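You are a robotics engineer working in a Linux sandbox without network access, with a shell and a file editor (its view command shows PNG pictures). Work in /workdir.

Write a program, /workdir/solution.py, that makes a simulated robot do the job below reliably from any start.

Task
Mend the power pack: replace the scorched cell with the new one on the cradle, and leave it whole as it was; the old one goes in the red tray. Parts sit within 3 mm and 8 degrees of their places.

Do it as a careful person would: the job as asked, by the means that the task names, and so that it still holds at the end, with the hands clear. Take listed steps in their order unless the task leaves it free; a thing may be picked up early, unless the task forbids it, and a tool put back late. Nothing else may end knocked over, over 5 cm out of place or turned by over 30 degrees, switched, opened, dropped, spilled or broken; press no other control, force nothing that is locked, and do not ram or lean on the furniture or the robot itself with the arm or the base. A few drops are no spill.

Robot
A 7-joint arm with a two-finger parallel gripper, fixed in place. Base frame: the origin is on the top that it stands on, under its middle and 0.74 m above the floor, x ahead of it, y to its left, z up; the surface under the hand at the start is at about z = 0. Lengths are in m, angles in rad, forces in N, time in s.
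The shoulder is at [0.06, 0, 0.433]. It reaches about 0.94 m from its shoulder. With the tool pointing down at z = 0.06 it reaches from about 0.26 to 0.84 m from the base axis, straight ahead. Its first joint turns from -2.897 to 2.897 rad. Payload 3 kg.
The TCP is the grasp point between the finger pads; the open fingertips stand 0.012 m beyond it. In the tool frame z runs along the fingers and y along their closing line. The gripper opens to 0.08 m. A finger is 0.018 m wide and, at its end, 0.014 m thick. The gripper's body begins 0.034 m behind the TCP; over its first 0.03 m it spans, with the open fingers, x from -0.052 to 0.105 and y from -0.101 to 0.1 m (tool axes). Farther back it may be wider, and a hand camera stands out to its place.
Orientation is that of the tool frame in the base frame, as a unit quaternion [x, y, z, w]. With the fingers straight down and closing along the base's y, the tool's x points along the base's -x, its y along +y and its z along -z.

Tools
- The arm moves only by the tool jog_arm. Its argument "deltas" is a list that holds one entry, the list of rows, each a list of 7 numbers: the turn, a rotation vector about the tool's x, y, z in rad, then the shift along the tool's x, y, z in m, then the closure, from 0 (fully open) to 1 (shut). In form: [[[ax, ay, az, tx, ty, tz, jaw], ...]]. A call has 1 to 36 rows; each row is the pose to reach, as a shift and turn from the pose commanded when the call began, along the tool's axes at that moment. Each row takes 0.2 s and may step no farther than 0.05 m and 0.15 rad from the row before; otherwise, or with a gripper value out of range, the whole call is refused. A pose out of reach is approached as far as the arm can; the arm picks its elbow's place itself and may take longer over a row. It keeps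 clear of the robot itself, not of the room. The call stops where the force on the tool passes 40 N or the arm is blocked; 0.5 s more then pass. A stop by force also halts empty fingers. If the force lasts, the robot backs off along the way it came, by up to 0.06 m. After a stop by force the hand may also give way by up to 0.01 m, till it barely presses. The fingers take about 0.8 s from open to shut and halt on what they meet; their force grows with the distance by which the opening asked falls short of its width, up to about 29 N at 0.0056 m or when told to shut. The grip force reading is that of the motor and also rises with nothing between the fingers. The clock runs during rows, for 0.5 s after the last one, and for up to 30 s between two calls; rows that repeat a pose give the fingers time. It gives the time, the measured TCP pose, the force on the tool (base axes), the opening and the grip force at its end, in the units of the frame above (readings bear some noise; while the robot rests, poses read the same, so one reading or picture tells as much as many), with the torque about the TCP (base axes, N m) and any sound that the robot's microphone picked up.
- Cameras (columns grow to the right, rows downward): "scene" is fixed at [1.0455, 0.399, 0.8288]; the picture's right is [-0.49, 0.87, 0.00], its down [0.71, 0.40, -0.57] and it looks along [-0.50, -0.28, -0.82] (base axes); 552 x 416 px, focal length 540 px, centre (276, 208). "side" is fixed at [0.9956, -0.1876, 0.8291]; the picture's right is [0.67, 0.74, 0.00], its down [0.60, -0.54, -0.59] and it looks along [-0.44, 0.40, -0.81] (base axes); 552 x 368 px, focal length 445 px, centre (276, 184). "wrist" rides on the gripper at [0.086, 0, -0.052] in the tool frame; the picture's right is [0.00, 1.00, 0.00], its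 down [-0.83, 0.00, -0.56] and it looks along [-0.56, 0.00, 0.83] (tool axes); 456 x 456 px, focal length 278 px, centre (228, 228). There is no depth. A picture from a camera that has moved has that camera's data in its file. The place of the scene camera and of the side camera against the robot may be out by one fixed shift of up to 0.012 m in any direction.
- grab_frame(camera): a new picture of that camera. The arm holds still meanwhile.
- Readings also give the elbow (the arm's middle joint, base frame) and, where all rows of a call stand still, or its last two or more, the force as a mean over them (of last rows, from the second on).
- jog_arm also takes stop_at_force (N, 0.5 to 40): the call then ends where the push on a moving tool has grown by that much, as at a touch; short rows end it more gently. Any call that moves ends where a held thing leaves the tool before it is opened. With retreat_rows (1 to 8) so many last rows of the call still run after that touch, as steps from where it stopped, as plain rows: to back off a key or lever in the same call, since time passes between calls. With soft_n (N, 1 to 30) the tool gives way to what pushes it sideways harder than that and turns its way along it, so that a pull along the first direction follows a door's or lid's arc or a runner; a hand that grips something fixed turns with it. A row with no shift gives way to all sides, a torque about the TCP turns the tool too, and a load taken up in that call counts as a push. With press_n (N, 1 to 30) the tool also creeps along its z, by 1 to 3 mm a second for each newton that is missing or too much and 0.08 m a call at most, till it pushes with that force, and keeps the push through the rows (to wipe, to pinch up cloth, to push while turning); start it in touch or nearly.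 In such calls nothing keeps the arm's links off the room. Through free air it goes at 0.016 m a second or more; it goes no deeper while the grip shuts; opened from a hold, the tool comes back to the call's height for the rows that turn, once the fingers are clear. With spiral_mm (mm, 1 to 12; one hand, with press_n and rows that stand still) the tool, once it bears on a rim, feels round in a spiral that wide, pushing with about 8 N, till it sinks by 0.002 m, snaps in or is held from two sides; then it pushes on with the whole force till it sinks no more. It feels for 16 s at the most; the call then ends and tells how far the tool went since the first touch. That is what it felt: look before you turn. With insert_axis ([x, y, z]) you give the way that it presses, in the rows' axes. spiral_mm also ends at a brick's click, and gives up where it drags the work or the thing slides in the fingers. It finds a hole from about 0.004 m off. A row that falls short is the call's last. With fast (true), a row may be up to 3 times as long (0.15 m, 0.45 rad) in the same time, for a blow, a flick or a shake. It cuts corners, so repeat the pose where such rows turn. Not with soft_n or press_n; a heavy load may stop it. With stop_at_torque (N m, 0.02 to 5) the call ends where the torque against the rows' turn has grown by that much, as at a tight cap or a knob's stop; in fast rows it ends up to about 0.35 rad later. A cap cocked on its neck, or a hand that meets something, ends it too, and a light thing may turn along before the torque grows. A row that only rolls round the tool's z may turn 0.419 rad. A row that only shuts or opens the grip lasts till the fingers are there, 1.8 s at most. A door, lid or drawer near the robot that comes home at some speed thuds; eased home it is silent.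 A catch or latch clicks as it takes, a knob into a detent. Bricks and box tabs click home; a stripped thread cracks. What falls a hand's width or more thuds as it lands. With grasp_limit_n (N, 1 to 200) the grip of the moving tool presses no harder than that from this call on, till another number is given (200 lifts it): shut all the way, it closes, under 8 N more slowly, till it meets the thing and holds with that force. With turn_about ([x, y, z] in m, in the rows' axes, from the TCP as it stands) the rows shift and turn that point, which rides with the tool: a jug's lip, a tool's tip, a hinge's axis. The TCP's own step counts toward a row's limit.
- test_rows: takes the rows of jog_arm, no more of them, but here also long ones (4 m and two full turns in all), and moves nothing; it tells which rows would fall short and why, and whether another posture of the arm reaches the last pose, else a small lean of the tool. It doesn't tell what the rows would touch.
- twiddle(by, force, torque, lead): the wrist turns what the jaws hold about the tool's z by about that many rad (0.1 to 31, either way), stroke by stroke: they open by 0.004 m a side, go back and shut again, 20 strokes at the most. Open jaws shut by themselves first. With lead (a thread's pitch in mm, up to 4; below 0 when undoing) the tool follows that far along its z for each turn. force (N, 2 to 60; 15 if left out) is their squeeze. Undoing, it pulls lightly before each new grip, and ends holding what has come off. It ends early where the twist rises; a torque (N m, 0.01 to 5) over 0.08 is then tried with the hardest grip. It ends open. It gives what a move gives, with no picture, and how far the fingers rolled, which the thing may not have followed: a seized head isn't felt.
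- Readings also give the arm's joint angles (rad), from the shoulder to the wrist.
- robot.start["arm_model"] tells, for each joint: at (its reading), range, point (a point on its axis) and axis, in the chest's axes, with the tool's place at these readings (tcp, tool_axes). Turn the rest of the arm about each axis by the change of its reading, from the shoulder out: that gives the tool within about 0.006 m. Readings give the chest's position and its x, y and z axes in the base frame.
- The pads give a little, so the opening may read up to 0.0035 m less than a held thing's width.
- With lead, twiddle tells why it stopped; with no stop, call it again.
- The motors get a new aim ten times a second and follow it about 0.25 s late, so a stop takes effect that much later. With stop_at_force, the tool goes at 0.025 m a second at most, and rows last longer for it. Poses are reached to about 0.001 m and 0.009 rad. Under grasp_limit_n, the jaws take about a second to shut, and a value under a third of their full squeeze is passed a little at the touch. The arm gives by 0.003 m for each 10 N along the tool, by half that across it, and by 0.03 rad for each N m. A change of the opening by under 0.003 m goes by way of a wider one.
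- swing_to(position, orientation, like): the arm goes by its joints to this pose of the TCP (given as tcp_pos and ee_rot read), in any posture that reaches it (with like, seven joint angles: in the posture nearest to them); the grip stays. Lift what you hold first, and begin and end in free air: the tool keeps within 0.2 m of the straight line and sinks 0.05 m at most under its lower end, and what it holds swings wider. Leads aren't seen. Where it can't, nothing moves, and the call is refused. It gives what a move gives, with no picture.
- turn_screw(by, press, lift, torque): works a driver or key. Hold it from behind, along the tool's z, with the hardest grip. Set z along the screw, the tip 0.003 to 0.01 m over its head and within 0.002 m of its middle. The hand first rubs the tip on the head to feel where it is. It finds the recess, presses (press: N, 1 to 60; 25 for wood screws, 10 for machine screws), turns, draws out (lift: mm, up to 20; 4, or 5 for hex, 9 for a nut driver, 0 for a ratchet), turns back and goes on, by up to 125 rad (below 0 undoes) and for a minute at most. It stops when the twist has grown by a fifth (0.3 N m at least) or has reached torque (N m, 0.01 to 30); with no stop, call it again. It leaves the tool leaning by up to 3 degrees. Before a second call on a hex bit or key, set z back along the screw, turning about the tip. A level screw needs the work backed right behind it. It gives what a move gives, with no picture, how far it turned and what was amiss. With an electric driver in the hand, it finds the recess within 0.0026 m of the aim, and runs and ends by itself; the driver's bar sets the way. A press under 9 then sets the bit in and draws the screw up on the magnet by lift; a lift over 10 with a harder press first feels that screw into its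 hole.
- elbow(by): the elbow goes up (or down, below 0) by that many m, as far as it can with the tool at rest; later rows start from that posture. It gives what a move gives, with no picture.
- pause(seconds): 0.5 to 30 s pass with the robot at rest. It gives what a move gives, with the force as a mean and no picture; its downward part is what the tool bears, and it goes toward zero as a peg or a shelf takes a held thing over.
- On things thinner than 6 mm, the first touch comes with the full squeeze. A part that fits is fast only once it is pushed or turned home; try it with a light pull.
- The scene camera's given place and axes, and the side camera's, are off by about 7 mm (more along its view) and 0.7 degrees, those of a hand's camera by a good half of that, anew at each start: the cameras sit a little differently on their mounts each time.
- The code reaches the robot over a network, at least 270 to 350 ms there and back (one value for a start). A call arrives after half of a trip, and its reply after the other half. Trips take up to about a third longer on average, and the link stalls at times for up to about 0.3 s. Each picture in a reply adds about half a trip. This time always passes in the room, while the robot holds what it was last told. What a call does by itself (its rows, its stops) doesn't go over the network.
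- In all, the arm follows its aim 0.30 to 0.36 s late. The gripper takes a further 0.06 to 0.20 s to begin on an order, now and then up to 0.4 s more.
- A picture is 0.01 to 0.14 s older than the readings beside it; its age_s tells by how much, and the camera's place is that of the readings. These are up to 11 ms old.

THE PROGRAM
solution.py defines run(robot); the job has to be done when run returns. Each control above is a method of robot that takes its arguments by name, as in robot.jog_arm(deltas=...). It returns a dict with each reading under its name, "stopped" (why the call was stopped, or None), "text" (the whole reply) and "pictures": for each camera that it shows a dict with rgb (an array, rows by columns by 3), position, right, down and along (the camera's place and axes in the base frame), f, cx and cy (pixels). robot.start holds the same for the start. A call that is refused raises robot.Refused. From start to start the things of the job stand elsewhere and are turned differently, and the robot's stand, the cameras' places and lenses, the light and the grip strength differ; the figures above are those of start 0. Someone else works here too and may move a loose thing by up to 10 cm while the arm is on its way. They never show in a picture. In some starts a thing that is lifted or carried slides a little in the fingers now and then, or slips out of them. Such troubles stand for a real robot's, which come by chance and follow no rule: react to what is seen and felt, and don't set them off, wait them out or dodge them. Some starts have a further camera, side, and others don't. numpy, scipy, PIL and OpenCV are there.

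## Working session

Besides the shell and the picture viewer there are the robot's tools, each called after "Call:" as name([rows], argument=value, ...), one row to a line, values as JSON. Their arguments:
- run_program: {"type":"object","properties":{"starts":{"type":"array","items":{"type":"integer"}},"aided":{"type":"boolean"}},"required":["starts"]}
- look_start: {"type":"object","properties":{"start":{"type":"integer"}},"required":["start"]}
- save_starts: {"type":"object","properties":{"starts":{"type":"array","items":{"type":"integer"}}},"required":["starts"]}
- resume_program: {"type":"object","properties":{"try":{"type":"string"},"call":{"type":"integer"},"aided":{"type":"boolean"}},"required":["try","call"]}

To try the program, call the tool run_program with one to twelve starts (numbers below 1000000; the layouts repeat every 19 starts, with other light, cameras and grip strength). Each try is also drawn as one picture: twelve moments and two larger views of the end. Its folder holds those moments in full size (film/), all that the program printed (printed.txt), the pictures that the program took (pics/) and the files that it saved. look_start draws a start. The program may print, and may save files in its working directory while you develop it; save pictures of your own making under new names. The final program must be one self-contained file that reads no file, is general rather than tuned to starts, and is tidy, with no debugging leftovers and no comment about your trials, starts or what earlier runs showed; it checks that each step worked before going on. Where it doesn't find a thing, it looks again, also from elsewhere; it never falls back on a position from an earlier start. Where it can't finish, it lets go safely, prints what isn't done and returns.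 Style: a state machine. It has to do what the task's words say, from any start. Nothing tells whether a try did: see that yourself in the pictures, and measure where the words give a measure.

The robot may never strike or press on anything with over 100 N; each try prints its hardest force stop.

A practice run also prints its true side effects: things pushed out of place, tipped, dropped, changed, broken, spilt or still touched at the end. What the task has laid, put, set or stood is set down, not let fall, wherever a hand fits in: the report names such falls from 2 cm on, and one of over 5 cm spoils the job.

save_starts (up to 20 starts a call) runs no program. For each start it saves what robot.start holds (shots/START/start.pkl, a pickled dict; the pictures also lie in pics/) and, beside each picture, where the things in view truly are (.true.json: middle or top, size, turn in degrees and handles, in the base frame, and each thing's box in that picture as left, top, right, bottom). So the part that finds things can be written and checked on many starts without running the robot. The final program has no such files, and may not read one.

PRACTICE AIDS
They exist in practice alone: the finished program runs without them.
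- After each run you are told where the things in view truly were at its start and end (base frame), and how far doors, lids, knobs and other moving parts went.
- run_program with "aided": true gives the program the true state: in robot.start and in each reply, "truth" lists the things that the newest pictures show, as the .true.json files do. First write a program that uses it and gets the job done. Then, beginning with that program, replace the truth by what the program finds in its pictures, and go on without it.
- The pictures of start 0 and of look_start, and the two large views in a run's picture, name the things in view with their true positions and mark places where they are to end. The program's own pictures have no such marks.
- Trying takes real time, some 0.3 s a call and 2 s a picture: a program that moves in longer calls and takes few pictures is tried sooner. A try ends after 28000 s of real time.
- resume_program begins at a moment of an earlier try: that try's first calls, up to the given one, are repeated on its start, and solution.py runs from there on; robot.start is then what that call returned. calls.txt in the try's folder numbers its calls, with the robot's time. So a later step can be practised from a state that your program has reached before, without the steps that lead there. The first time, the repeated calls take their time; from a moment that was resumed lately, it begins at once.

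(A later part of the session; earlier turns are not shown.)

```bash
cd /workdir; head -c 29000 src/f_job.py
```

```text
# --------------------------------------------------------------------------------------------- job

BAY_PLACES = (-0.1065, -0.0355, 0.0355, 0.1065)
POCKET = pose(z=0.0095)     # the board's place on the retainer
MOST_STATES, MOST_SETBACKS = 400, 25
FOUND = 0.55            # the share of a part's edges that a picture has to show where it is expected
RECOGNISED = 0.66       # the same where it is not

Grip = namedtuple('Grip', 'cost face opening tool held')


def overhead(place, height, turn=0.0, back=0.0):
    """A tool pose that has the camera look down on a place from the robot's side, turned by so much."""
    spot = pose(*place[:2, 3], height, yaw=azimuth(place) + math.pi + turn) @ pose(back)
    return within_reach(spot @ DOWN @ pose(pitch=0.3) @ pose(*-HAND_CAMERA[:3, 3]))


def apart(shape, first, second):
    """The farthest that a corner of a shape moves from one pose to another."""
    return norm(apply(first, shape.corners) - apply(second, shape.corners), axis=1).max()


def share_of(views, material, points):
    """How much these points in the room look like a material."""
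    values = np.concatenate([view.read(view.likeness(material), points) for view in views])
    return np.nansum(values) / max(np.isfinite(values).sum(), 1)


def red_end_first(views, place):
    """A cell's pose, turned end for end if its red band lies behind."""
    band = lattice((0.023, -0.003, 0.008), (0.029, 0.003, 0.008), 0.002)
    return max((place, place @ HALF_TURN), key=lambda way: share_of(views, 'red', apply(way, band)))


def squared(held):
    """The pose that a thing takes between flat pads: centred, and with its y along their closing line."""
    across = held[:3, 1] * np.sign(held[1, 1])
    result = pose(0, 0, 0, *np.cross(across, (0, 1, 0))) @ held
    result[:3, 3] = held[:3, 3] * (1, 0, 1)
    return result


class Job:
    """The state machine. Each state is a method that returns the next state."""

    def __init__(self, robot):
        self.robot, self.arm = robot, Arm(robot)
        self.bench = self.part = self.goal = None
        self.plan = []
        self.setbacks = self.misses = self.searches = 0

    def run(self):
        state = self.survey
        for _ in range(MOST_STATES):
            try:
                state = state()
            except (Trouble, self.robot.Refused) as trouble:
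                print(f'Setback: {trouble}.')
                self.setbacks += 1
                state = self.recover if self.setbacks < MOST_SETBACKS else self.give_up
            except Failure as failure:
                print(f'Stopping: {failure}.')
                state = self.give_up
            if state in (None, self.give_up):
                break
        if state:
            self.give_up()

    # ---- helpers

    def load(self):
        return self.part if self.part and self.part.held is not None else None

    def go(self, goal, roughly=False):
        """Take the hand, and its load, to the goal or as near over it as is free."""
        arm, bench, load = self.arm, self.bench, self.load()
        arm.untwist(bench.pack @ pose(0, bench.side * 0.15))
        arm.travel(bench.route(arm.aim, bench.cleared(goal, arm.opening, load), arm.opening, load), roughly)

    def look_from(self, tool):
        self.go(tool, roughly=True)
        return self.arm.look()

    def look_round(self, place, height):
        """Three views of a place, from different sides."""
        if not self.load():
            self.arm.opening = FULL_OPENING
        return [self.look_from(overhead(place, height, turn, 0.45 * height)) for turn in (0.8, -0.3, -1.4)]

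    def look_over(self, part, grip):
        """A view from just over a grip that shows the part's near end well."""
        self.arm.opening = FULL_OPENING
        return self.look_from(raised(grip, 0.07) @ pose(max(part.shape.high[0] - 0.06, 0)))

    def blockers(self, part):
        return [(thing.shape, thing.place) for thing in self.bench.things
                if thing not in (part, self.bays, self.tray) and thing.place is not None]

    def twins(self, part):
        """Where the other things of the part's shape lie."""
        others = [other.place for other, _ in self.plan if other is not part and other.place is not None
                  and (other.kind is part.kind or other.is_cell and part.is_cell)]
        if part.is_cell:
            bays = [self.bench.pack @ pose(x, 0, 0.024) for x in BAY_PLACES]
            others += [bay for bay in bays if norm((bay - part.seat)[:3, 3]) > 0.01]
        return others

    def in_twin(self, part, points):
        """Which points lie in another thing of the part's shape."""
        inside = np.zeros(len(points), bool)
        for twin in self.twins(part):
            inside |= (abs(apply(inv(twin), points)) < part.shape.high + 0.004).all(1)
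        return inside

    def in_tray(self, place):
        return (abs(apply(inv(self.tray.place), place[:3, 3])) < (0.065, 0.055, 0.018)).all()

    def ahead(self, part):
        """The heading of a part's seat in the pack: none or half a turn."""
        return math.pi * (part.seat[:3, 0] @ self.bench.pack[:3, 0] < 0)

    def grips(self, part):
        """The ways to grip a part, from the most natural to the most awkward."""
        faces = [part.face, pose(yaw=math.pi / 2) @ part.face] if part in self.clips else [part.face]
        for face, turn, pitch in itertools.product(faces, (0, math.pi), (0, -0.15, 0.15, -0.3, 0.3, 0.5, *LEANS)):
            frame, (low, high) = part.place @ inv(face), part.extent(face)
            rise = part.kind.rise + 0.003 * abs(pitch) if face[2, 2] > 0.5 else max(low[2] + 0.016, high[2] - 0.011)
            lean = pose(yaw=turn) @ DOWN @ pose(pitch=pitch)
            cost = (3 * abs(pitch) + 8 * part.laying(inv(lean) @ face)[0] + 0.2 * (turn != self.ahead(part))
                    + 4 * (face is not part.face and face[2, 2] > 0.5))
            for shift, roll, room in itertools.product(
                    np.array([0, -1, 1, -2, 2]) * min(high[0] / 4, 0.012),
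                    (0, -0.15, 0.15) if part.is_cell else (0,), (ROOM, 0.008)):
                yield Grip(cost + 25 * abs(shift) + 2 * abs(roll) + (room < 0.01), face, part.span(face) + room,
                           frame @ pose(shift, 0, rise, roll=roll) @ lean, inv(pose(shift, 0, rise) @ lean) @ face)

    def suits_seat(self, part, held, spare=0.0):
        """Whether a part that is held so can go straight into its seat, with some travel to spare."""
        tool = part.seat @ inv(held)
        return (tool[2, 2] < -math.cos(0.17) and abs(held[1, 1]) > 0.9
                and not (part.is_cell and abs(held[0, 3]) > 0.012 - spare) and self.arm.reaches(raised(tool, -spare)))

    def choose_grip(self, part):
        """The best grip that has room and is in reach; None if other things leave no room for one."""
        bench, grips = self.bench, []
        for opening, group in itertools.groupby(sorted(self.grips(part), key=lambda grip: grip.opening),
                                                lambda grip: grip.opening):
            group = list(group)
            tools, hand = [grip.tool for grip in group], hand_points(opening)
            doubts = np.maximum(bench.depths(tools, hand, 0, bench.things), 0) * (part.at != 'seat')
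            depths = bench.depths(tools, hand, 0.002, [part, self.bays]) * (part.at != 'seat')
            for grip, doubt, depth in zip(group, doubts, depths):
                failures = sum(norm(vector(inv(tried) @ grip.tool) * (10, 10, 10, 1, 1, 1)) < 0.1
                               for tried in (part.place @ inv(held) for held in part.poor_holds))
                if depth < doubt + 0.001:
                    grips.append(grip._replace(cost=grip.cost + 100 * min(doubt, 0.05) + 2 * failures))
        grips.sort(key=lambda grip: grip.cost)
        direct = (grip for grip in grips if self.goal == 'seat' and grip.cost < grips[0].cost + 3
                  and self.suits_seat(part, grip.held, 0.005))
        return next((grip for grip in itertools.chain(direct, grips)
                     if self.arm.reaches(raised(grip.tool, 0.025), grip.tool)), None)

    def has_room(self, part, spot):
        """Whether the hand can let go of its part at this spot, and then grip it again or tip it over."""
        places, tools = [spot], [spot @ inv(part.held)]
        if spot[2, 2] > 0.5:
            tools.append(spot @ pose(z=part.kind.rise, yaw=self.ahead(part)) @ DOWN)
        elif part.is_bar:
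            way, tipped = part.tipping(spot)
            places, tools = [spot, tipped], [*tools, way[0], way[-1]]
        hand = hand_points(max(part.width, part.kind.width) + ROOM)
        return (all(map(wrist_allows, tools)) and all(self.bench.is_free(part, place, 0.012) for place in places)
                and self.bench.depths(tools, hand, 0.006, [part], -1).max() < 0)

    def table_spot(self, part):
        """A free pose on the table for the held part that the arm reaches, away from the new cell."""
        lying, shun = part.laying(part.held)[1], self.bench.pack if part is self.new else self.new.place
        for turn in self.ahead(part) + np.array([0, -0.5, 0.5, 1]) * math.pi:
            spots = (spot for spot in self.bench.spots(part, pose(yaw=turn) @ lying, shun)
                     if self.has_room(part, spot))
            for spot in itertools.islice(spots, 0, 120, 8):
                tool = spot @ inv(part.held)
                if self.arm.reaches(raised(tool, 0.03), tool):
                    return spot
        raise Failure(f'there is no room on the table for the {part.name}')

    def tray_spot(self, part):
        """A pose in the tray for the held cell that the arm reaches."""
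        inward = pose(*self.tray.place[:3, 3], yaw=azimuth(self.tray.place) + math.pi)
        ahead = HALF_TURN if part.held[0, 0] < 0 else UPRIGHT
        for shift, lean in ((0, 0), (0.012, 0), (0.022, 0), (0.02, 0.15), (0.02, 0.3), (0.02, 0.5)):
            spot = inward @ pose(shift, 0, 0.013 + 0.03 * lean, pitch=lean) @ ahead
            tool = spot @ inv(part.held)
            if self.arm.reaches(raised(tool, 0.03), raised(tool, -0.006)):
                return spot
        raise Failure('the tray is out of reach')

    def find_tray(self, views, around):
        ground = Ground(around, 0.5, 0.004)
        score, place = ground.rectangles(ground.evidence(views, 'red', 0.015),
                                         ground.evidence(views, 'table', 0), (0.14, 0.12), 0.01)[0]
        if score > 0.25:
            self.tray.place = place

    def check_hold(self):
        """See how the part sits between the fingers."""
        arm, part = self.arm, self.part
        view = arm.look()
        if abs(arm.width - part.width) > 0.003:
            raise Trouble(f'the {part.name} is not in the fingers')
        along = 0.006 if part is not self.cover else 0      # the cover's ends are out of sight
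        fit = align([view], part.shape, arm.tool @ part.held, (along, 0.0005, 0.01, 0.003, 0.2, 0.003),
                    self.blockers(part), arm.tool @ pose(*part.held[:3, 3]))
        if fit.support > FOUND:
            part.held = inv(arm.tool) @ fit.pose
        part.place = arm.tool @ part.held
        return view

    def check_board(self, views):
        """See whether the board still rides in its pocket on the retainer."""
        board, retainer = self.board, self.retainer
        pocket = retainer.place @ POCKET
        if board.place is None:
            fit = align(views, BOARD, pocket, (0.004, 0.003, 0.001, 0, 0, 0.04))
            if fit.support < FOUND or apart(BOARD, fit.pose, pocket) > 0.003:
                board.place, board.at, board.leads = pocket, None, [pocket]
        retainer.shape = RETAINER if board.place is None else BARE_RETAINER

    def let_go(self):
        arm, part = self.arm, self.part
        part.place, part.held = arm.tool @ part.held, None
        arm.set_fingers(part.width + ROOM)
        arm.rise(0.04)

    # ---- states

    def survey(self):
        """Find the pack, and map the table round it from above."""
        arm = self.arm
        views = [View(picture, Camera()) for name, picture in self.robot.start['pictures'].items()
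                 if name != 'wrist']
        ground = Ground(pose(*SHOULDER), 0.8, 0.005)
        seen = views + [arm.first_view]
        pack = ground.rectangles(ground.evidence(seen, 'black', 0.035), ground.evidence(seen, 'table', 0),
                                 (0.31, 0.045), 0.035)[0][1]
        if pack[:2, 0] @ (SHOULDER - pack[:2, 3]) < 0:
            pack = pack @ HALF_TURN
        arm.opening, above = FULL_OPENING, []
        for x, y in ((0.15, -0.17), (-0.05, -0.17), (-0.05, 0.24), (0.15, 0.22)):
            arm.untwist(pack)
            high = at_height(arm.aim, max(arm.aim[2, 3], 0.39))
            arm.travel(line(arm.aim, high) + line(high, overhead(pack @ pose(x, y), 0.47)), roughly=True)
            above.append(arm.look(relearn=not above))
        fit = align(above, CLOSED_PACK, pack, (0.03, 0.03, 0, 0, 0, 0.07))
        self.bench = Bench(fit.pose, above + views)
        self.overview = above
        return self.calibrate

    def calibrate(self):
        """Learn the pack's exact pose and the hand camera's seat on its mount from close views."""
        camera, bench = self.arm.camera, self.bench
        across = bench.side * 1.3
        views = [self.look_from(bench.pack @ pose(x, bench.side * y, z, yaw=turn) @ DOWN)
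                 for x, y, z, turn in ((0.05, 0, 0.25, 0), (0.08, 0.03, 0.15, across),
                                       (-0.1, 0.03, 0.15, across), (-0.17, 0, 0.11, 0), (0.105, 0, 0.11, 0))]
        fits = []
        for depth in (0, -0.008, 0.008):
            fit, camera.mount = Fit(bench.pack, 0, None), pose(z=depth)
            for shift, turn in ((0.008, 0.015), (0.002, 0.005)):
                fit = align(views, CLOSED_PACK, fit.pose, (shift, shift, 0, 0, 0, turn, *[shift] * 3, *[turn] * 3))
                camera.mount = camera.mount @ fit.mount
            fits.append(fit._replace(mount=camera.mount))
        bench.pack, support, camera.mount = max(fits, key=lambda fit: fit.support)
        if support < RECOGNISED:
            raise Trouble('the pack is not where it seemed to be')
        return self.take_stock

    def take_stock(self):
        """List the parts and their goals, and find the new cell and the tray."""
        bench, pack = self.bench, self.bench.pack
        self.old, self.new = Part('scorched cell', None, (-0.2, 0.1)), Part('new cell', None, (-0.2, 0.1), 'aside')
        self.retainer = Part('retainer', pack @ pose(z=0.0315), (-0.01, 0.082))
        self.board = Part('board', self.retainer.seat @ POCKET, (-0.2, 0.16))
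        self.clips = [Part('clip', pack @ pose(x, 0, 0.0265), (x / 2, 0.14)) for x in (0.1065, -0.1065)]
        self.cover = Part('cover', pack @ pose(z=0.032), (-0.02, 0.22))
        self.board.place = None         # it rides on the retainer, whose shape includes it
        self.plan = [(self.old, 'tray')]
        self.plan += [(part, 'seat') for part in (self.new, self.retainer, self.board, *self.clips, self.cover)]
        self.bays, self.tray = Thing('cells', BAYS, pack), Thing('tray', TRAY)
        bench.things = [Thing('stand', STAND, np.eye(4)), Thing('holder', HOLDER, pack), self.bays, self.tray,
                        *(part for part, _ in self.plan)]
        self.find_tray(self.overview, pack)
        if self.tray.place is None:
            raise Trouble('the tray is nowhere to be seen')
        ground = Ground(pack, 0.5, 0.004)
        spots = ground.rectangles(ground.evidence(self.overview, 'purple', 0.012),
                                  ground.evidence(self.overview, 'table', 0), (0.052, 0.014), 0.016, 2)
        self.new.leads = [raised(spot, 0.009) for _, spot in spots]
        self.new.place = self.new.leads[0]
        return self.next_step

    def next_step(self):
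        """Take up the first part that is not at its goal, after all that belongs over it is out of the way."""
        waiting = [index for index, (part, goal) in enumerate(self.plan) if part.at != goal]
        if not waiting:
            return self.finish
        over = [part for part, _ in self.plan[waiting[0] + 1:]
                if part.at != 'aside' and part.place is not None]
        self.part, self.goal = (over[-1], 'aside') if over else self.plan[waiting[0]]
        self.searches = 0
        if self.part.seat is None:
            return self.inspect_cells if self.part is self.old else self.read_polarity
        return self.identify if self.part.leads else self.locate

    def inspect_cells(self):
        """The scorched cell is the one that has lost its purple."""
        pack = self.bench.pack
        views = [self.look_from(pack @ pose(x, 0, 0.14) @ DOWN) for x in (0.08, -0.06)]
        top = lattice((-0.018, -0.003, 0.032), (0.018, 0.003, 0.032), 0.002)
        shares = sorted((share_of(views, 'purple', apply(pack @ pose(x), top)), x) for x in BAY_PLACES)
        if shares[0][0] > 0.7 * shares[1][0]:
            raise Trouble('no one cell stands out as scorched')
        self.old.seat = self.old.place = red_end_first(views, pack @ pose(shares[0][1], 0, 0.024))
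        return self.next_step

    def read_polarity(self):
        """The new cell's red end goes to the red plus mark in the empty bay."""
        bay = self.old.seat
        view = self.look_from(self.bench.pack @ pose((inv(self.bench.pack) @ bay)[0, 3], 0, 0.1) @ DOWN)
        mark = lattice((0.015, -0.005, -0.0085), (0.024, 0.005, -0.0085), 0.001)
        shares = [share_of([view], 'red', apply(way, mark)) for way in (bay, bay @ HALF_TURN)]
        self.new.seat = (bay @ HALF_TURN if shares[1] > shares[0] + 0.2 else bay) @ pose(0.0008)
        return self.next_step

    def locate(self):
        """Look at the part from just over its grip."""
        part, grip = self.part, self.choose_grip(self.part)
        if grip is None:
            return self.nudge
        view = self.look_over(part, grip.tool)
        fit = align([view], part.shape, part.place, (0.006, 0.006, 0, 0, 0, 0.05), self.blockers(part),
                    level(part.place @ inv(part.face)))
        if fit.support < FOUND:
            return self.search
        part.place = fit.pose
        return self.grasp

    def nudge(self):
        """Draw the part into the open, with the shut fingertips on its top."""
        arm, bench, part = self.arm, self.bench, self.part
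        frame, top = level(part.place @ inv(part.face)), apply(part.place, part.shape.corners)[:, 2].max()
        touches = [at_height(frame, top + 0.012) @ pose(yaw=turn * math.pi / 2) @ DOWN for turn in range(4)]
        touches = [touch for touch in touches if arm.reaches(touch)]
        hand, body = hand_points(part.width + ROOM), apply(part.place, part.points())
        for shift in sorted(lattice((-0.08, -0.08, 0), (0.08, 0.08, 0), 0.01), key=norm)[1:] if touches else ():
            grip = pose(*shift) @ at_height(frame, 0.016) @ DOWN
            way = (body + share * shift for share in np.linspace(0.2, 1, 5))
            if (slack(grip) > 0.02 and bench.depths([grip], hand, 0.008, [part]) < 0
                    and not any(bench.tops(points, -0.001, [part]).max() > top / 3 for points in way)):
                break
        else:
            raise Failure(f'the fingers can neither get round the {part.name} nor move it')
        touch = touches[bench.depths(touches, hand_points(0), 0.002, [part]).argmin()]
        arm.opening = 0.0
        self.go(touch)
        arm.feel(raised(touch, -0.008), 2)
        arm.follow(line(arm.aim, pose(*shift) @ arm.aim, 0.004), press_n=3)
        part.place = pose(*shift) @ part.place
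        raise Trouble(f'the {part.name} lay too close to something')

    def grasp(self):
        arm, bench, part = self.arm, self.bench, self.part
        choice = self.choose_grip(part)
        if choice is None:
            return self.nudge
        _, part.face, arm.opening, grip, _ = choice
        part.poor_holds.append(inv(grip) @ part.place)
        bench.admit(grip, arm.opening)
        self.go(grip)
        arm.settle(within_reach(at_height(grip, arm.aim[2, 3])), 0.0012)
        if arm.feel(grip, 6) and arm.tool[2, 3] > grip[2, 3] + 0.003:
            raise Trouble(f'the fingers met something over the {part.name}')
        arm.settle(grip, 0.001, 2)
        arm.set_fingers(0.0)
        if abs(arm.width - part.width) > 0.002:
            raise Trouble(f'the fingers did not close on the {part.name}')
        part.held = squared(inv(arm.tool) @ part.place @ inv(part.face)) @ part.face
        part.at, part.poor_holds = None, part.poor_holds[:-1]
        return self.lift

    def lift(self):
        arm, part = self.arm, self.part
        top = self.bench.cleared(arm.aim, arm.width, part)
        if part.kind.snaps and arm.follow(line(arm.aim, raised(arm.aim, 0.006), 0.003)):
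            raise Trouble(f'the {part.name} does not come off')
        arm.travel(line(arm.aim, top, 0.02), roughly=True)
        self.check_hold()
        return self.carry

    def carry(self):
        """Take the part to just over its goal; or to the table, if it has to be gripped afresh for that."""
        part = self.part
        if self.goal == 'seat' and not self.suits_seat(part, part.held):
            part.poor_holds.append(part.held)
            self.goal = 'aside'
            raise Trouble(f'the {part.name} needs a better grip')
        self.target = (part.seat if self.goal == 'seat' else
                       self.table_spot(part) if self.goal == 'aside' else self.tray_spot(part))
        tool = self.target @ inv(part.held)
        self.bench.admit(tool, part.width + ROOM)
        self.go(tool)
        return self.insert if self.goal == 'seat' else self.set_down

    def set_down(self):
        """Lower the part until the table or the tray bears it."""
        arm, part = self.arm, self.part
        view = self.check_hold()
        floor = apply(at_height(level(self.target), 0.004), lattice((-0.035, -0.03, 0), (0.035, 0.03, 0), 0.005))
        if self.goal == 'tray' and share_of([view], 'red', floor) < 0.5:
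            return self.seek_tray
        tool = self.target @ inv(part.held)
        if not arm.feel(raised(tool, 0.005), 3):
            arm.feel(raised(tool, -0.012), 3, 0.002)
        if arm.tool[2, 3] > tool[2, 3] + 0.008:
            arm.rise(0.02)
            if self.goal == 'tray':
                return self.seek_tray
            self.bench.things.append(Thing('obstacle', part.shape, self.target))
            raise Trouble(f'something lies under the {part.name}')
        self.let_go()
        if part.is_bar and self.target[2, 2] < 0.5:
            part.place = at_height(part.place, self.target[2, 3])
            return self.tip
        if self.goal == 'tray' or part.is_cell or self.target[2, 2] < 0.999:
            part.leads = [part.place]
        else:
            part.place, part.face = at_height(level(part.place), self.target[2, 3]), UPRIGHT
        part.at = 'aside'
        return self.next_step

    def tip(self):
        """Roll a bar that has fallen over on to its next face."""
        arm, part = self.arm, self.part
        way, tipped = part.tipping(part.place)
        arm.opening = part.kind.width + ROOM
        self.go(way[0])
        arm.feel(raised(way[0], 0.004), 6)
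        arm.settle(raised(way[0], 0.004), 0.0005)
        arm.feel(raised(way[0], -0.002), 3, 0.001)
        depth = np.clip(way[0][2, 3] - arm.tool[2, 3] + 0.001, 0, 0.0025)
        arm.follow([raised(tool, -depth) for tool in way], stop_at_force=15)
        part.place, part.leads = tipped, [tipped]
        raise Trouble(f'the {part.name} had fallen over')

    def seek_tray(self):
        """The tray has been moved: find it again."""
        self.find_tray(self.look_round(self.tray.place, 0.32), self.tray.place)
        raise Trouble('the tray was not under the hand')

    def insert(self):
        """Lower the part into its seat, squaring it up at each stage."""
        arm, part, retainer = self.arm, self.part, self.retainer
        view, aside = self.check_hold(), 0.0
        if part in self.clips:      # its legs have to pass the retainer, wherever that lies
            fit = align([view], retainer.shape, retainer.place, (0.002, 0.003, 0.002, 0.3, 0, 0.01),
                        self.blockers(retainer))
            top = inv(part.seat) @ fit.pose @ pose(z=0.004)
            aside = top[1, 3] - top[0, 3] * top[1, 0] / top[0, 0]
            if fit.support < FOUND or abs(aside) > 0.003 or tilt(top) > 0.2:
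                retainer.at, retainer.leads, self.goal = None, [retainer.place], 'aside'
                raise Trouble('the retainer has shifted')
        tool, start = part.seat @ inv(part.held), arm.aim[2, 3]
        arm.sounds = ''
        for height in part.kind.stages:
            stage = part.seat @ pose(0, aside * (height > 0.01), height) @ inv(part.held)
            if arm.feel(stage, 4):
                break
            arm.settle(stage, 0.0005)
        else:
            arm.feel(raised(tool, -0.004), 8)
        if 'snap' in arm.sounds if part.kind.snaps else arm.tool[2, 3] < tool[2, 3] + 0.004:
            self.let_go()
            return self.verify
        arm.travel(line(arm.aim, at_height(tool, start + 0.004), 0.02))
        self.misses += 1
        if self.misses % 3 == 0:
            self.goal = 'aside'
        raise Trouble(f'the {part.name} did not go in')

    def verify(self):
        """See that the part lies in its seat."""
        part = self.part
        view = self.look_over(part, at_height(level(self.arm.aim), part.seat[2, 3] + part.kind.rise) @ DOWN)
        fit = align([view], part.shape, part.seat, (0.003, 0.003, 0.002, 0, 0.01, 0.02), self.blockers(part))
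        if fit.support < FOUND or apart(part.shape, fit.pose, part.seat) > 0.006:
            raise Trouble(f'the {part.name} is not in its seat')
        part.place, part.at, self.misses = at_height(level(fit.pose), part.seat[2, 3]), 'seat', 0
        if part is self.board:
            part.place = None
        if part in (self.board, self.retainer):
            self.board.seat = self.retainer.place @ POCKET
            self.check_board([view])
        return self.next_step

    def recover(self):
        """Go on with the part if it is still held; if not, back away and look for it."""
        arm, part = self.arm, self.part
        if part is None:
            return self.survey
        if self.load():
            if abs(arm.width - part.width) < 0.003:
                return self.lift
            part.place, part.held = arm.tool @ part.held, None
        elif part.place is not None and not part.leads:
            part.leads = [part.place @ inv(part.face)]
        if arm.width > 0.004:
            arm.set_fingers(min(max(arm.width + 0.008, arm.opening), FULL_OPENING))
        arm.rise(0.04)
        if part.place is None or part.seat is None:
            return self.next_step
        return self.identify if part.leads else self.search

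    def search(self):
        """Look round the part's last known place for what may be it, from higher up each time."""
        bench, part = self.bench, self.part
        self.searches += 1
        if self.searches > 4:
            raise Failure(f'the {part.name} is nowhere to be seen')
        height = 0.18 + 0.06 * self.searches
        last = at_height(level(part.place @ inv(part.face)), -part.shape.low[2])
        part.place, part.face, part.at = last, UPRIGHT, None
        views = self.look_round(last, height)
        ground = Ground(last, height + part.shape.high[0], 0.003)
        free = (bench.tops(ground.points, 0.004, [part]) == 0) & bench.ground.lookup(bench.bare, ground.points)
        unknown, spots = ~self.in_twin(part, ground.points + (0, 0, 0.02)), []
        for inside in (ground.covered(views) * free.reshape(ground.shape),
                       ground.evidence(views, part.kind.material, 0.02) * unknown.reshape(ground.shape)):
            spots += ground.rectangles(inside, 1 - inside, 2 * part.shape.high[:2], 0.01, 3)
        for score, spot in sorted(spots, key=lambda spot: -spot[0]):
            if score > 0.1 and all(norm((spot - lead)[:2, 3]) > 0.015 for lead in part.leads):
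                part.leads.append(spot)
        part.leads.append(last)
        return self.identify

    def identify(self):
        """Look closely at the likeliest lead, and try the part there in each way that it can lie."""
        bench, part = self.bench, self.part
        lead = level(part.leads[0])
        views = self.look_round(lead, 0.15 + 0.6 * part.shape.high[0])
        part.leads.pop(0)
        turns = np.arange(0, 360, 30 if part in self.clips else 180)
        shape, fits = BARE_RETAINER if part is self.retainer else part.shape, []
        for face, turn in itertools.product(part.kind.faces, np.radians(turns)):
            frame = at_height(lead @ pose
```

```bash
cd /workdir; tail -c +29001 src/f_job.py; cat src/z_hook.py; cat dev/inj_base.py; cat dev/core.py; cat dev/ed.py; cat lg.sh
```

```text
(yaw=turn), -part.extent(face)[0][2])
            frame = raised(frame, min(np.median(bench.tops(apply(frame @ face, part.points()), 0, [part])), 0.04))
            spread = (0.02, 0.015, 0.01, 0 if part.is_cell else 0.2, 0.15, 0.3)
            fit = align(views, shape, frame @ face, spread, self.blockers(part), frame)
            if not self.in_twin(part, fit.pose[None, :3, 3])[0]:
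                fits.append((fit, face))
        fit, face = max(fits, key=lambda entry: entry[0].support, default=(Fit(lead, 0, None), UPRIGHT))
        if fit.support < RECOGNISED:
            return self.identify if part.leads else self.search
        frame, resting = fit.pose @ inv(face), -part.extent(face)[0][2]
        if part.is_cell:
            frame = level(frame) @ pose(pitch=-math.asin(frame[2, 0]))
        elif fit.pose[:3, 0] @ part.place[:3, 0] < 0:       # its ends look alike: take the smaller turn
            frame, face = frame @ HALF_TURN, HALF_TURN @ face @ HALF_TURN
        if apart(part.shape, frame, at_height(level(frame), resting)) < 0.004:
            frame = at_height(level(frame), resting)
        part.place, part.face, part.leads, self.searches = frame @ face, face, [], 0
        if part is self.retainer:
            self.check_board(views)
        if part is self.old and self.in_tray(part.place):
            part.at = 'tray'
        return self.next_step

    def finish(self):
        self.arm.rise(0.06)
        print('The pack is mended.')

    def give_up(self):
        """Set down what is held, back away, and say what is left to do."""
        arm, self.goal = self.arm, 'aside'
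        mishaps = (Trouble, Failure, self.robot.Refused)
        with contextlib.suppress(*mishaps):
            if self.load():
                self.lift()()
        with contextlib.suppress(*mishaps):
            if self.load():
                arm.feel(at_height(arm.aim, 0.01), 3)
            arm.set_fingers(min(arm.width + ROOM, FULL_OPENING))
            arm.rise(0.08)
        left = [f'the {part.name} is not in its {goal}' for part, goal in self.plan if part.at != goal]
        print(f'Not done: {"; ".join(left) or "the pack is untouched"}.')


def run(robot):
    Job(robot).run()


# ---- DEV HOOK
import pickle as _pickle, time as _time, traceback as _tb
_L = dict(truth=[], t=0, n=0, calls=0, log=[], job=None, state='')
_T0 = _time.time()
_out = open('log.txt', 'w'); _print = print; _notes = []
def print(*a):
    t = ' '.join(map(str, a)); _out.write(t + '\n'); _out.flush()
    if t.startswith(('Setback', 'Stopping', 'Not done', 'The pack', 'END', 'Traceback', 'NOTE')): _print(f"{_L['t']:.0f} {t}"[:1500])
def _mm(v, n=1): return ' '.join(f'{x*1000:.{n}f}' for x in v)
_NAMES = {'cover': 'battery cover', 'clip': 'steel clip', 'retainer': 'cell retainer', 'scorched cell': 'scorched cell', 'new cell': 'cell', 'board': 'circuit board'}
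def _true(name, near):
    c = [t for t in _L['truth'] if 'centre' in t and (t['name'] == _NAMES.get(name, name) or name == 'board' and 'board' in t['name'] and 'clip' not in t['name'])]
    return min(c, key=lambda t: norm(np.array(t['centre']) - near[:3, 3])) if c else None
def _off():
    a = _L['job'].arm
    return np.mean(a.offsets, 0)
def _cmp(name, place):
    t = _true(name, place)
    if t is None: return ''
    T = pose(*np.array(t['centre']) + _off(), yaw=math.radians(t['yaw']))
    d = inv(level(place)) @ T
    return f"true-est[{_mm(d[:3,3])} yaw {math.degrees(wrap(heading(d))):.1f} tilt {t['tilt']}]"
def _pk(place):
    j = _L['job']
    if j.bench is None: return ''
    v = vector(inv(j.bench.pack) @ place)
    return f'({_mm(v[:3])} | {_mm(v[3:], 0)})'
class _Robot:
    def __init__(s, r): s.r = r; s.start = r.start; s.Refused = r.Refused
    def __getattr__(s, k):
        f = getattr(s.r, k)
        def call(**kw):
            if _time.time() - _T0 > 1500 or _L['calls'] > 650: raise RuntimeError('dev limit')
            o = f(**kw); _L['calls'] += k != 'test_rows'
            if 'truth' in o: _L['truth'] = o['truth']
            _L['t'] = o.get('time', _L['t'])
            if k in ('jog_arm', 'swing_to') and (max(abs(o['joint angles'][2]), abs(o['joint angles'][4])) > 1.1 or k == 'swing_to'): print('      q', k, np.round(o['joint angles'], 2).tolist(), 'elbow', np.round(o['elbow'], 2).tolist())
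            if k == 'test_rows': print('      test_rows short', o.get('would fall short'))
            if k == 'grab_frame':
                _L['n'] += 1
                j = _L['job']
                _L['log'].append(dict(n=_L['n'], call=_L['calls'], state=_L['state'], part=j.part and j.part.name, truth=o.get('truth'), width=j.arm.width, camera=kw['camera'], tcp=j.arm.reading))
            if o.get('stopped') and 'changed by as much' not in o['stopped']: print(f"      STOP call {_L['calls']} t {_L['t']}: {o['stopped'][:100]} w {o['width']}")
            if k == 'jog_arm' and 'short' in o['text']: print('      SHORT', _pk(_L['job'].arm.aim), o['tcp_pos'], np.round(o['joint angles'], 2).tolist(), o['text'][:250].replace('\n', ' '))
            if o.get('heard'): print('      heard', o['heard'])
            return o
        return call
_align = align
def align(views, shape, guess, spread, blockers=(), axes=None):
    t0 = _time.process_time(); f = _align(views, shape, guess, spread, blockers, axes); j = _L['job']
    name = 'retainer' if shape in (RETAINER, BARE_RETAINER) else j.part.name if j.part else 'cover'
    if _L['state'] != 'identify' or f.support > 0.6:
        print(f"      fit#{_L['n']} {f.support:.2f} moved[{_mm(vector(inv(guess) @ f.pose))}] {_pk(f.pose)} {_cmp(name, f.pose)}" + (f' mount {_mm(vector(j.arm.camera.mount @ f.mount))}' if len(spread) > 6 else ''))
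    return f
def _wrap_state(name):
    f = getattr(Job, name)
    def g(self):
        _L['state'] = name
        if name not in ('next_step',): print(f"{_L['t']:6.1f} c{_L['calls']} {name} {self.part.name if self.part else ''} {self.goal or ''}")
        if name == 'search': print('      last', _pk(self.part.place))
        sr = self.searches; r = f(self)
        if name == 'search': print('      leads', *map(_pk, self.part.leads))
        if name == 'identify' and sr and r.__name__ == 'next_step':
            t = _true(self.part.name, self.part.place)
            if t: print('NOTE', self.part.name, 'lies', _pk(pose(*t['centre'], yaw=math.radians(t['yaw']))), 'tilt', t['tilt'], t['foot_top_z'], '->', r.__name__, _cmp(self.part.name, self.part.place))
        if name == 'take_stock':
            print('      side', self.bench.side, 'cell', _pk(self.new.place), _cmp('new cell', self.new.place), 'tray', _pk(self.tray.place))
        if name == 'grasp' and self.part.held is not None: print('      held', _mm(vector(DOWN @ self.part.held)), 'w', self.arm.width)
        return r
    g.__name__ = name
    setattr(Job, name, g)
_src = [n for n in vars(Job) if callable(getattr(Job, n))]
for _n in _src[_src.index('survey'):]:
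    if getattr(Job, _n).__code__.co_argcount == 1 : _wrap_state(_n)
_feel = Arm.feel
def _feel2(self, goal, force, *a):
    r = _feel(self, goal, force, *a)
    if r: print(f"      touch {force} at {_mm((inv(level(goal)) @ self.tool)[:3, 3])} from goal")
    return r
Arm.feel = _feel2
import os as _os, re as _re
_START = int(_re.search(r'start(\d+)', _os.getcwd()).group(1))
class _P(_pickle.Pickler):
    def persistent_id(self, o): return _CONST.get(id(o))
class _U(_pickle.Unpickler):
    def persistent_load(self, k): return _BYNAME[k]
def _consts():
    d = {k: v for k, v in globals().items() if k.isupper() and isinstance(v, (Shape, np.ndarray))}
    d.update({'K' + k: v for k, v in KINDS.items()}); return d
_BYNAME = _consts(); _CONST = {id(v): k for k, v in _BYNAME.items()}
def _flat(o, seen):
    if id(o) in _CONST: return ('C', _CONST[id(o)])
    if isinstance(o, (Job, Arm, Bench, Thing, Camera, Ground)):
        if id(o) not in seen:
            seen[id(o)] = None
            seen[id(o)] = (type(o).__name__, {k: _flat(v, seen) for k, v in vars(o).items() if k not in ('robot', 'first_view', 'overview')})
        return ('O', id(o))
    if isinstance(o, (list, tuple)): return ('L' if isinstance(o, list) else 'T', [_flat(v, seen) for v in o])
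    return ('V', o)
def _save(j, name):
    seen = {}; top = _flat(j, seen); _pickle.dump((top, seen), open(name, 'wb'))
def _load(name, r):
    top, seen = _pickle.load(open(name, 'rb')); objs = {k: object.__new__(globals()[v[0]]) for k, v in seen.items()}
    def un(t):
        k, v = t
        return _BYNAME[v] if k == 'C' else objs[v] if k == 'O' else v if k == 'V' else [un(x) for x in v] if k == 'L' else tuple(un(x) for x in v)
    for k, (_, d) in seen.items(): vars(objs[k]).update({a: un(b) for a, b in d.items()})
    j = un(top); j.robot = j.arm.robot = r; return j
def run(robot):
    r = _Robot(robot); _L['truth'] = robot.start.get('truth', [])
    if 'arm_model' not in r.start: r.start['arm_model'] = _pickle.load(open('/workdir/shots/0/start.pkl', 'rb'))['arm_model']
    if 'pictures' not in r.start or 'wrist' not in r.start['pictures']: r.start['pictures'] = robot.grab_frame(camera='wrist')['pictures']
    j = Job.__new__(Job); _L['job'] = j; j.__init__(r)
    try:
        exec(open('/workdir/dev/inject.py').read(), globals())
        _main(j, r)
    except Exception: print(_tb.format_exc())
    print('END t', _L['t'], 'calls', _L['calls'], 'pics', _L['n'], 'setbacks', j.setbacks)
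    _pickle.dump(dict(log=_L['log'], pack=j.bench and j.bench.pack, mount=j.arm.camera.mount, offset=_off(), tall=j.bench and j.bench.tall, bare=j.bench and j.bench.bare, frame=j.bench and j.bench.ground.frame), open('log.pkl', 'wb'))
def _main(j, r): j.run()
def _drop(j, x, y, z, roll=0, pitch=0, yaw=0):
    """let the held part fall from a pose over the table"""
    arm, b = j.arm, j.bench
    base = b.pack @ pose(x, b.side * y, z, yaw=yaw)
    j.go(base @ DOWN)
    goal = base @ pose(roll=roll) @ pose(pitch=pitch) @ DOWN
    arm.travel(line(arm.aim, goal), True)
    arm.set_fingers(0.075)
    arm.rise(0.04)
    arm.travel(line(arm.aim, raised(base, 0.04) @ DOWN), True)
    arm.set_fingers(0.0)
    j.part.held = inv(arm.tool) @ base
def _slip(j, share):
    """open the fingers at a share of the way"""
    arm, part = j.arm, j.part
    tool = (part.seat if j.goal == 'seat' else j.table_spot(part) if j.goal == 'aside' else j.tray_spot(part)) @ inv(part.held)
    path = j.bench.route(arm.aim, j.bench.cleared(tool, arm.opening, part), arm.opening, part)
    if share < 0:    # at a distance from the pack's axis
        k = int(np.argmin([abs(abs((inv(j.bench.pack) @ p)[1, 3]) + share) for p in path]))
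    else: k = int(share * (len(path) - 1))
    arm.travel(path[:k + 1]); arm.set_fingers(part.width + 0.02); arm.rise(0.015); arm.set_fingers(0.0)
def _inject(plan):
    f = Job.carry
    def carry(self):
        for e in plan:
            if (self.part.name, self.goal) == e[:2]:
                plan.remove(e); print('NOTE inject', e)
                (_drop if len(e) > 3 else _slip)(self, *e[2:])
                if _SAVE: _save(self, 'job.pkl'); print('NOTE saved at call', _L['calls'])
                if _SAVE == 'stop':
                    for v in self.look_round(self.arm.tool @ self.part.held, 0.2) if not setattr(self.part, 'place', self.arm.tool @ self.part.held) and False else (): pass
                    raise RuntimeError('stop')
                raise Trouble('the part left the fingers')
        return f(self)
    Job.carry = carry
_SAVE = None
import glob,os,pickle,time,json
for _f in sorted(glob.glob('/workdir/src/[a-y]_*.py')): exec(compile(open(_f).read(),_f,'exec'))
from maps import truth
def tpose(t): return pose(*t['centre'],yaw=math.radians(t['yaw']))
def mm(v,n=1): return np.round(np.asarray(v,float)*1000,n).tolist()
def draw(view,items,blockers=(),scale=1,g=0.7,fingers=False):
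    im=view.rgb if hasattr(view,'rgb') else np.repeat(view.contrast[...,:1],3,2)
    im=cv2.resize((255*(np.clip(im,0,255)/255.)**g).astype('u1')[:,:,::-1].copy(),None,fx=scale,fy=scale,interpolation=cv2.INTER_CUBIC)
    for k,(sh,pl) in enumerate(items):
        e=visible_edges(view,sh,pl,blockers)
        for u in view.project(apply(pl,e['point'])): cv2.circle(im,tuple(int(x) for x in np.round((u+.5)*scale-.5)),1,[(0,255,0),(0,0,255),(255,0,255),(255,255,0)][k%4],-1)
    if fingers:
        for b in finger_boxes(view.opening):
            c=np.array(list(itertools.product(*zip(b.low,b.high)))); h=cv2.convexHull((view.project(apply(view.tool,c))*scale).astype('i4')); cv2.polylines(im,[h],True,(0,255,255),1)
    return im
def sheet(ims,cols,out='a',scale=1):
    H=max(i.shape[0] for i in ims);W=max(i.shape[1] for i in ims)
    ims=[cv2.copyMakeBorder(i,0,H-i.shape[0],0,W-i.shape[1],0) for i in ims]
    while len(ims)%cols: ims.append(ims[0]*0)
    im=np.vstack([np.hstack(ims[i:i+cols]) for i in range(0,len(ims),cols)])
    cv2.imwrite(f'/workdir/pics/{out}.png',cv2.resize(im,None,fx=scale,fy=scale,interpolation=cv2.INTER_AREA))
def mk(pic,cam,opening=None,**k):
    v=View(pic,cam,opening,**k); v.rgb=pic['rgb']; return v
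def load_run(name,most=120):
    """views of a dev run, with truth"""
    d=f'/workdir/runs/{name}'; L=pickle.load(open(d+'/log.pkl','rb')); cam=Camera(); cam.mount=L['mount']
    fs=sorted(glob.glob(d+'/pics/*_wrist.png'),key=lambda f:int(os.path.basename(f).split('_')[0]))[1:]
    L['log']=[e for e in L['log'] if e['camera']=='wrist'][:most]
    for e,f in zip(L['log'],fs): e['file']=f
    L['cam']=cam; view_of(L,L['log'][0],True)
    return L
def view_of(L,e,relearn=False):
    j={k:(np.array(v) if isinstance(v,list) else v) for k,v in json.load(open(e['file'][:-3]+'json')).items()}; j['rgb']=cv2.imread(e['file'])[:,:,::-1].copy()
    return mk(j,L['cam'],e['width'],relearn=relearn)
A,B,C,D,E,F,H=['/workdir/src/'+n for n in 'a_head.py b_models.py c_vision.py d_arm.py e_bench.py f_job.py z_hook.py'.split()]
def sub(path, old, new):
    s = open(path).read()
    assert s.count(old) == 1, (s.count(old), path, old)
    open(path, 'w').write(s.replace(old, new))
def between(path, first, last, new):
    """replace from the start of `first` up to (not including) `last`"""
    s = open(path).read(); i = s.index(first); j = s.index(last, i + 1)
    open(path, 'w').write(s[:i] + new + s[j:])
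#!/bin/sh
# lg.sh run t0 t1
awk -v a=$2 -v b=$3 '/^ *[0-9]+\.[0-9] c[0-9]+/{t=$1} t>=a&&t<=b' /workdir/runs/$1/log.txt | grep -v "^ *heard" | cut -c1-200
```

```bash
cd /workdir; ls runs | tail -30; ls runs/037* | head -40; ls dev
```

```text
027_start48
028_start48
029_start48
030_start48
031_start48
032_start48
033_start50
033_start51
033_start52
033_start53
033_start54
033_start55
033_start56
033_start57
033_start58
033_start59
033_start60
033_start61
035_start59
036_start59
037_start44
037_start50
037_start52
037_start53
037_start54
037_start59
037_start62
037_start73
037_start76
037_start78
runs/037_start44:
calls.txt
film
film.png
log.pkl
log.txt
pics
printed.txt
solution.py

runs/037_start50:
calls.txt
film
film.png
log.pkl
log.txt
pics
printed.txt
solution.py

runs/037_start52:
calls.txt
film
film.png
log.pkl
log.txt
pics
printed.txt
solution.py

runs/037_start53:
calls.txt
film
film.png
log.pkl
log.txt
pics
printed.txt
solution.py

cal0.npy
cal0b.npy
clr.py
col0.py
col1.py
col2.py
core.py
e1.py
e10.py
e11.py
e2.py
e3.py
e4.py
e5.py
e6.py
e7.py
e8.py
e9.py
ed.py
f1.py
f2.py
geo0.py
geo1.py
geo2.py
geo3.py
geo4.py
inj_base.py
inj_tip.py
inject.py
k1.py
kin.py
lib0.py
maps.py
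mont.py
src_v1
src_v2
src_v3
t1.py
t10.py
t11.py
t2.py
t3.py
t4.py
t5.py
t6.py
t7.py
t8.py
t9.py
track.py
x1.py
x2.py
```

View /workdir/start0/pics/000_scene.png

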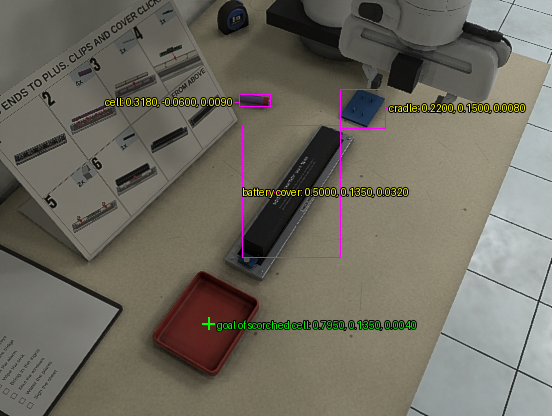

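```bash
cd /workdir; cp -r src dev/src_v4; cat runs/037_start53/printed.txt | head -60; echo; cat runs/037_start50/printed.txt | head -60
```

```text
218 Setback: the new cell needs a better grip.
383 Setback: the fingers met something over the cover.
417 Setback: the cover needs a better grip.
441 Setback: the cover had fallen over.
490 NOTE cover lies (-82.8 -213.8 17.0 | 0 0 -349) tilt 180 [0.0, 0.034] -> next_step true-est[0.2 0.0 -0.0 yaw -0.4 tilt 180]
515 Setback: the cover did not go in.
524 Setback: the cover did not go in.
532 Setback: the cover did not go in.
569 Setback: the cover did not go in.
578 Setback: the cover did not go in.
586 Setback: the cover did not go in.
624 Setback: the cover did not go in.
633 Setback: the cover did not go in.
642 Setback: the cover did not go in.
678 Setback: the cover did not go in.
687 Setback: the cover did not go in.
696 Setback: the cover did not go in.
733 Setback: the cover did not go in.
742 Setback: the cover did not go in.
750 Setback: the cover did not go in.
787 Setback: the cover did not go in.
796 Setback: the cover did not go in.
805 Setback: the cover did not go in.
841 Setback: the cover did not go in.
850 Setback: the cover did not go in.
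859 Setback: the cover did not go in.
872 Not done: the cover is not in its seat.
872 END t 872.1 calls 498 pics 135 setbacks 25

141 Setback: the part left the fingers.
171 NOTE retainer lies (17.7 -50.0 6.0 | 0 0 -0) tilt 180 [0.0, 0.013] -> next_step true-est[0.4 0.2 -3.5 yaw 0.3 tilt 180]
222 NOTE board lies (22.6 -93.1 5.0 | 0 0 227) tilt 0 [0.0, 0.01] -> next_step true-est[-0.0 -0.0 0.0 yaw 0.1 tilt 0]
266 Setback: the retainer lay too close to something.
319 Setback: the retainer had fallen over.
380 Setback: the fingers did not close on the retainer.
514 NOTE retainer lies (304.1 41.1 8.0 | 0 0 -507) tilt 171 [0.0, 0.016] -> next_step true-est[0.3 0.3 -3.8 yaw 0.1 tilt 171]
593 Setback: the retainer had fallen over.
666 Setback: the retainer had fallen over.
736 Setback: the retainer had fallen over.
786 Setback: the fingers did not close on the retainer.
917 NOTE retainer lies (193.8 -19.6 13.0 | -0 -0 -2130) tilt 40 [0.0, 0.025] -> next_step true-est[1.8 -1.8 7.6 yaw 179.9 tilt 40]
917 Stopping: the fingers can neither get round the retainer nor move it.
924 Not done: the scorched cell is not in its tray; the new cell is not in its seat; the retainer is not in its seat; the board is not in its seat; the clip is not in its seat; the clip is not in its seat; the cover is not in its seat.
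924 END t 923.9 calls 424 pics 115 setbacks 8
```

```bash
cd /workdir; cat dev/f2.py; cat dev/f1.py; cat dev/inj_tip.py
```

```text
from core import *
patch=lattice((-0.045,-0.013,0.017),(0.045,0.013,0.017),0.001)
for run in ('037_start53','032_start48','033_start52','037_start52','037_start62','037_start76'):
    try: L=load_run(run,75)
    except Exception as e: continue
    for e in L['log']:
        t=[t for t in e['truth'] or [] if t['name']=='battery cover']
        if not t or e['state'] in('lift','insert','set_down') or (run!='032_start48' and run!='037_start53' and e['n']>9) or (run=='037_start53' and e['n']<57): continue
        t=t[0]; v=view_of(L,e); P=pose(*t['centre']+L['offset'],yaw=math.radians(t['yaw']))
        out=[]
        for face in ([UPRIGHT] if t['tilt']!=90 else [pose(roll=math.pi/2),pose(roll=-math.pi/2)]):
            pl=P@face; eye=(inv(pl)@v.eye)[:3,3]-(0,0,0.017); c=eye[2]/norm(eye)
            l=v.read(v.tone[...,0],apply(pl,patch)); l=l[np.isfinite(l)]
            if len(l)>500 and c>0.1: out.append(f'cos {c:.2f} d {norm(eye):.2f} med {np.median(l):.2f} p97-50 {np.percentile(l,97)-np.median(l):.2f}')
        if out: print(run,e['n'],t['tilt'],*out)
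from core import *
def crop(v,place,half=0.1,size=330):
    c=v.project(place[:3,3][None])[0]; d=norm(v.eye[:3,3]-place[:3,3]); r=half/d*v.focal
    M=np.array([[size/2/r,0,size/2-c[0]*size/2/r],[0,size/2/r,size/2-c[1]*size/2/r]])
    im=cv2.warpAffine(v.rgb[:,:,::-1].copy(),M,(size,size),flags=cv2.INTER_CUBIC)
    return (255*np.clip(im/np.percentile(im,99),0,1)**0.6).astype('u1')
ims=[]
for run,name,ns in (('037_start53','battery cover',(58,59,60,61)),('037_start53','battery cover',(71,72,73,74)),('037_start50','cell retainer',(24,25,26,42)),('037_start50','cell retainer',(45,46,47,48))):
    L=load_run(run)
    for n in ns:
        e=L['log'][n-1]; v=view_of(L,e); t=[t for k in (n-1,n,n-2,n+1) for t in L['log'][k]['truth'] if t['name']==name][0]
        im=crop(v,tpose(t),0.08); cv2.putText(im,f"{n} tilt {t['tilt']}",(3,14),0,0.5,(0,255,255),1); ims.append(im)
sheet(ims,4)
exec(open('/workdir/dev/inj_base.py').read(), globals())
def _t(name):
    for cam in ('scene', 'wrist'):
        c = [t for t in _L['job'].robot.grab_frame(camera=cam)['truth'] if t['name'] == name]
        if c: return c[0]
def _frame(name):
    t = _t(name); j = _L['job']
    if t is None: j.arm.opening = 0.08; j.go(raised(j.arm.aim, 0.08)); t = _t(name)
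    f = at_height(pose(*t['centre'] + _off(), yaw=math.radians(t['yaw'])), 0)
    if f[:2, 0] @ j.bench.pack[:2, 0] < 0: f = f @ HALF_TURN
    print('NOTE', name, _pk(f), t['tilt'], t['foot_top_z'])
    return f, t
def _cycle(j, p, N, n):
    for k in range(n):
        frame, t = _frame(N); j.part, j.goal = p, 'aside'; p.leads = []
        a = t['tilt']; face = UPRIGHT if a < 45 else DOWN if a > 135 else pose(roll=math.pi / 2 if _prev.get(N) == 'down' else -math.pi / 2)
        _prev[N] = 'down' if a > 135 else 'up'
        mid = (p.shape.low + p.shape.high) / 2
        p.face = face; p.place = raised(frame, sum(t['foot_top_z']) / 2) @ face @ pose(*-mid)
        if k == 0:
            st = j.grasp
            try:
                while st.__name__ != 'next_step': st = st()
            except Trouble as e: print('NOTE', e); j.arm.rise(0.04)
        else:
            try: j.tip()
            except Trouble as e: j.arm.rise(0.04)
        j.look_round(p.place, 0.15 + 0.6 * p.shape.high[0])
    frame, t = _frame(N)
_prev = {}
def _main(j, r):
    j = _load(f'/workdir/runs/024_start{_START}/job2.pkl', r); _L['job'] = j; j.arm.note(r.start)
    for p, _ in j.plan: p.is_bar = p.kind.faces is BAR_FACES
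    _cycle(j, j.cover, 'battery cover', 3)
```

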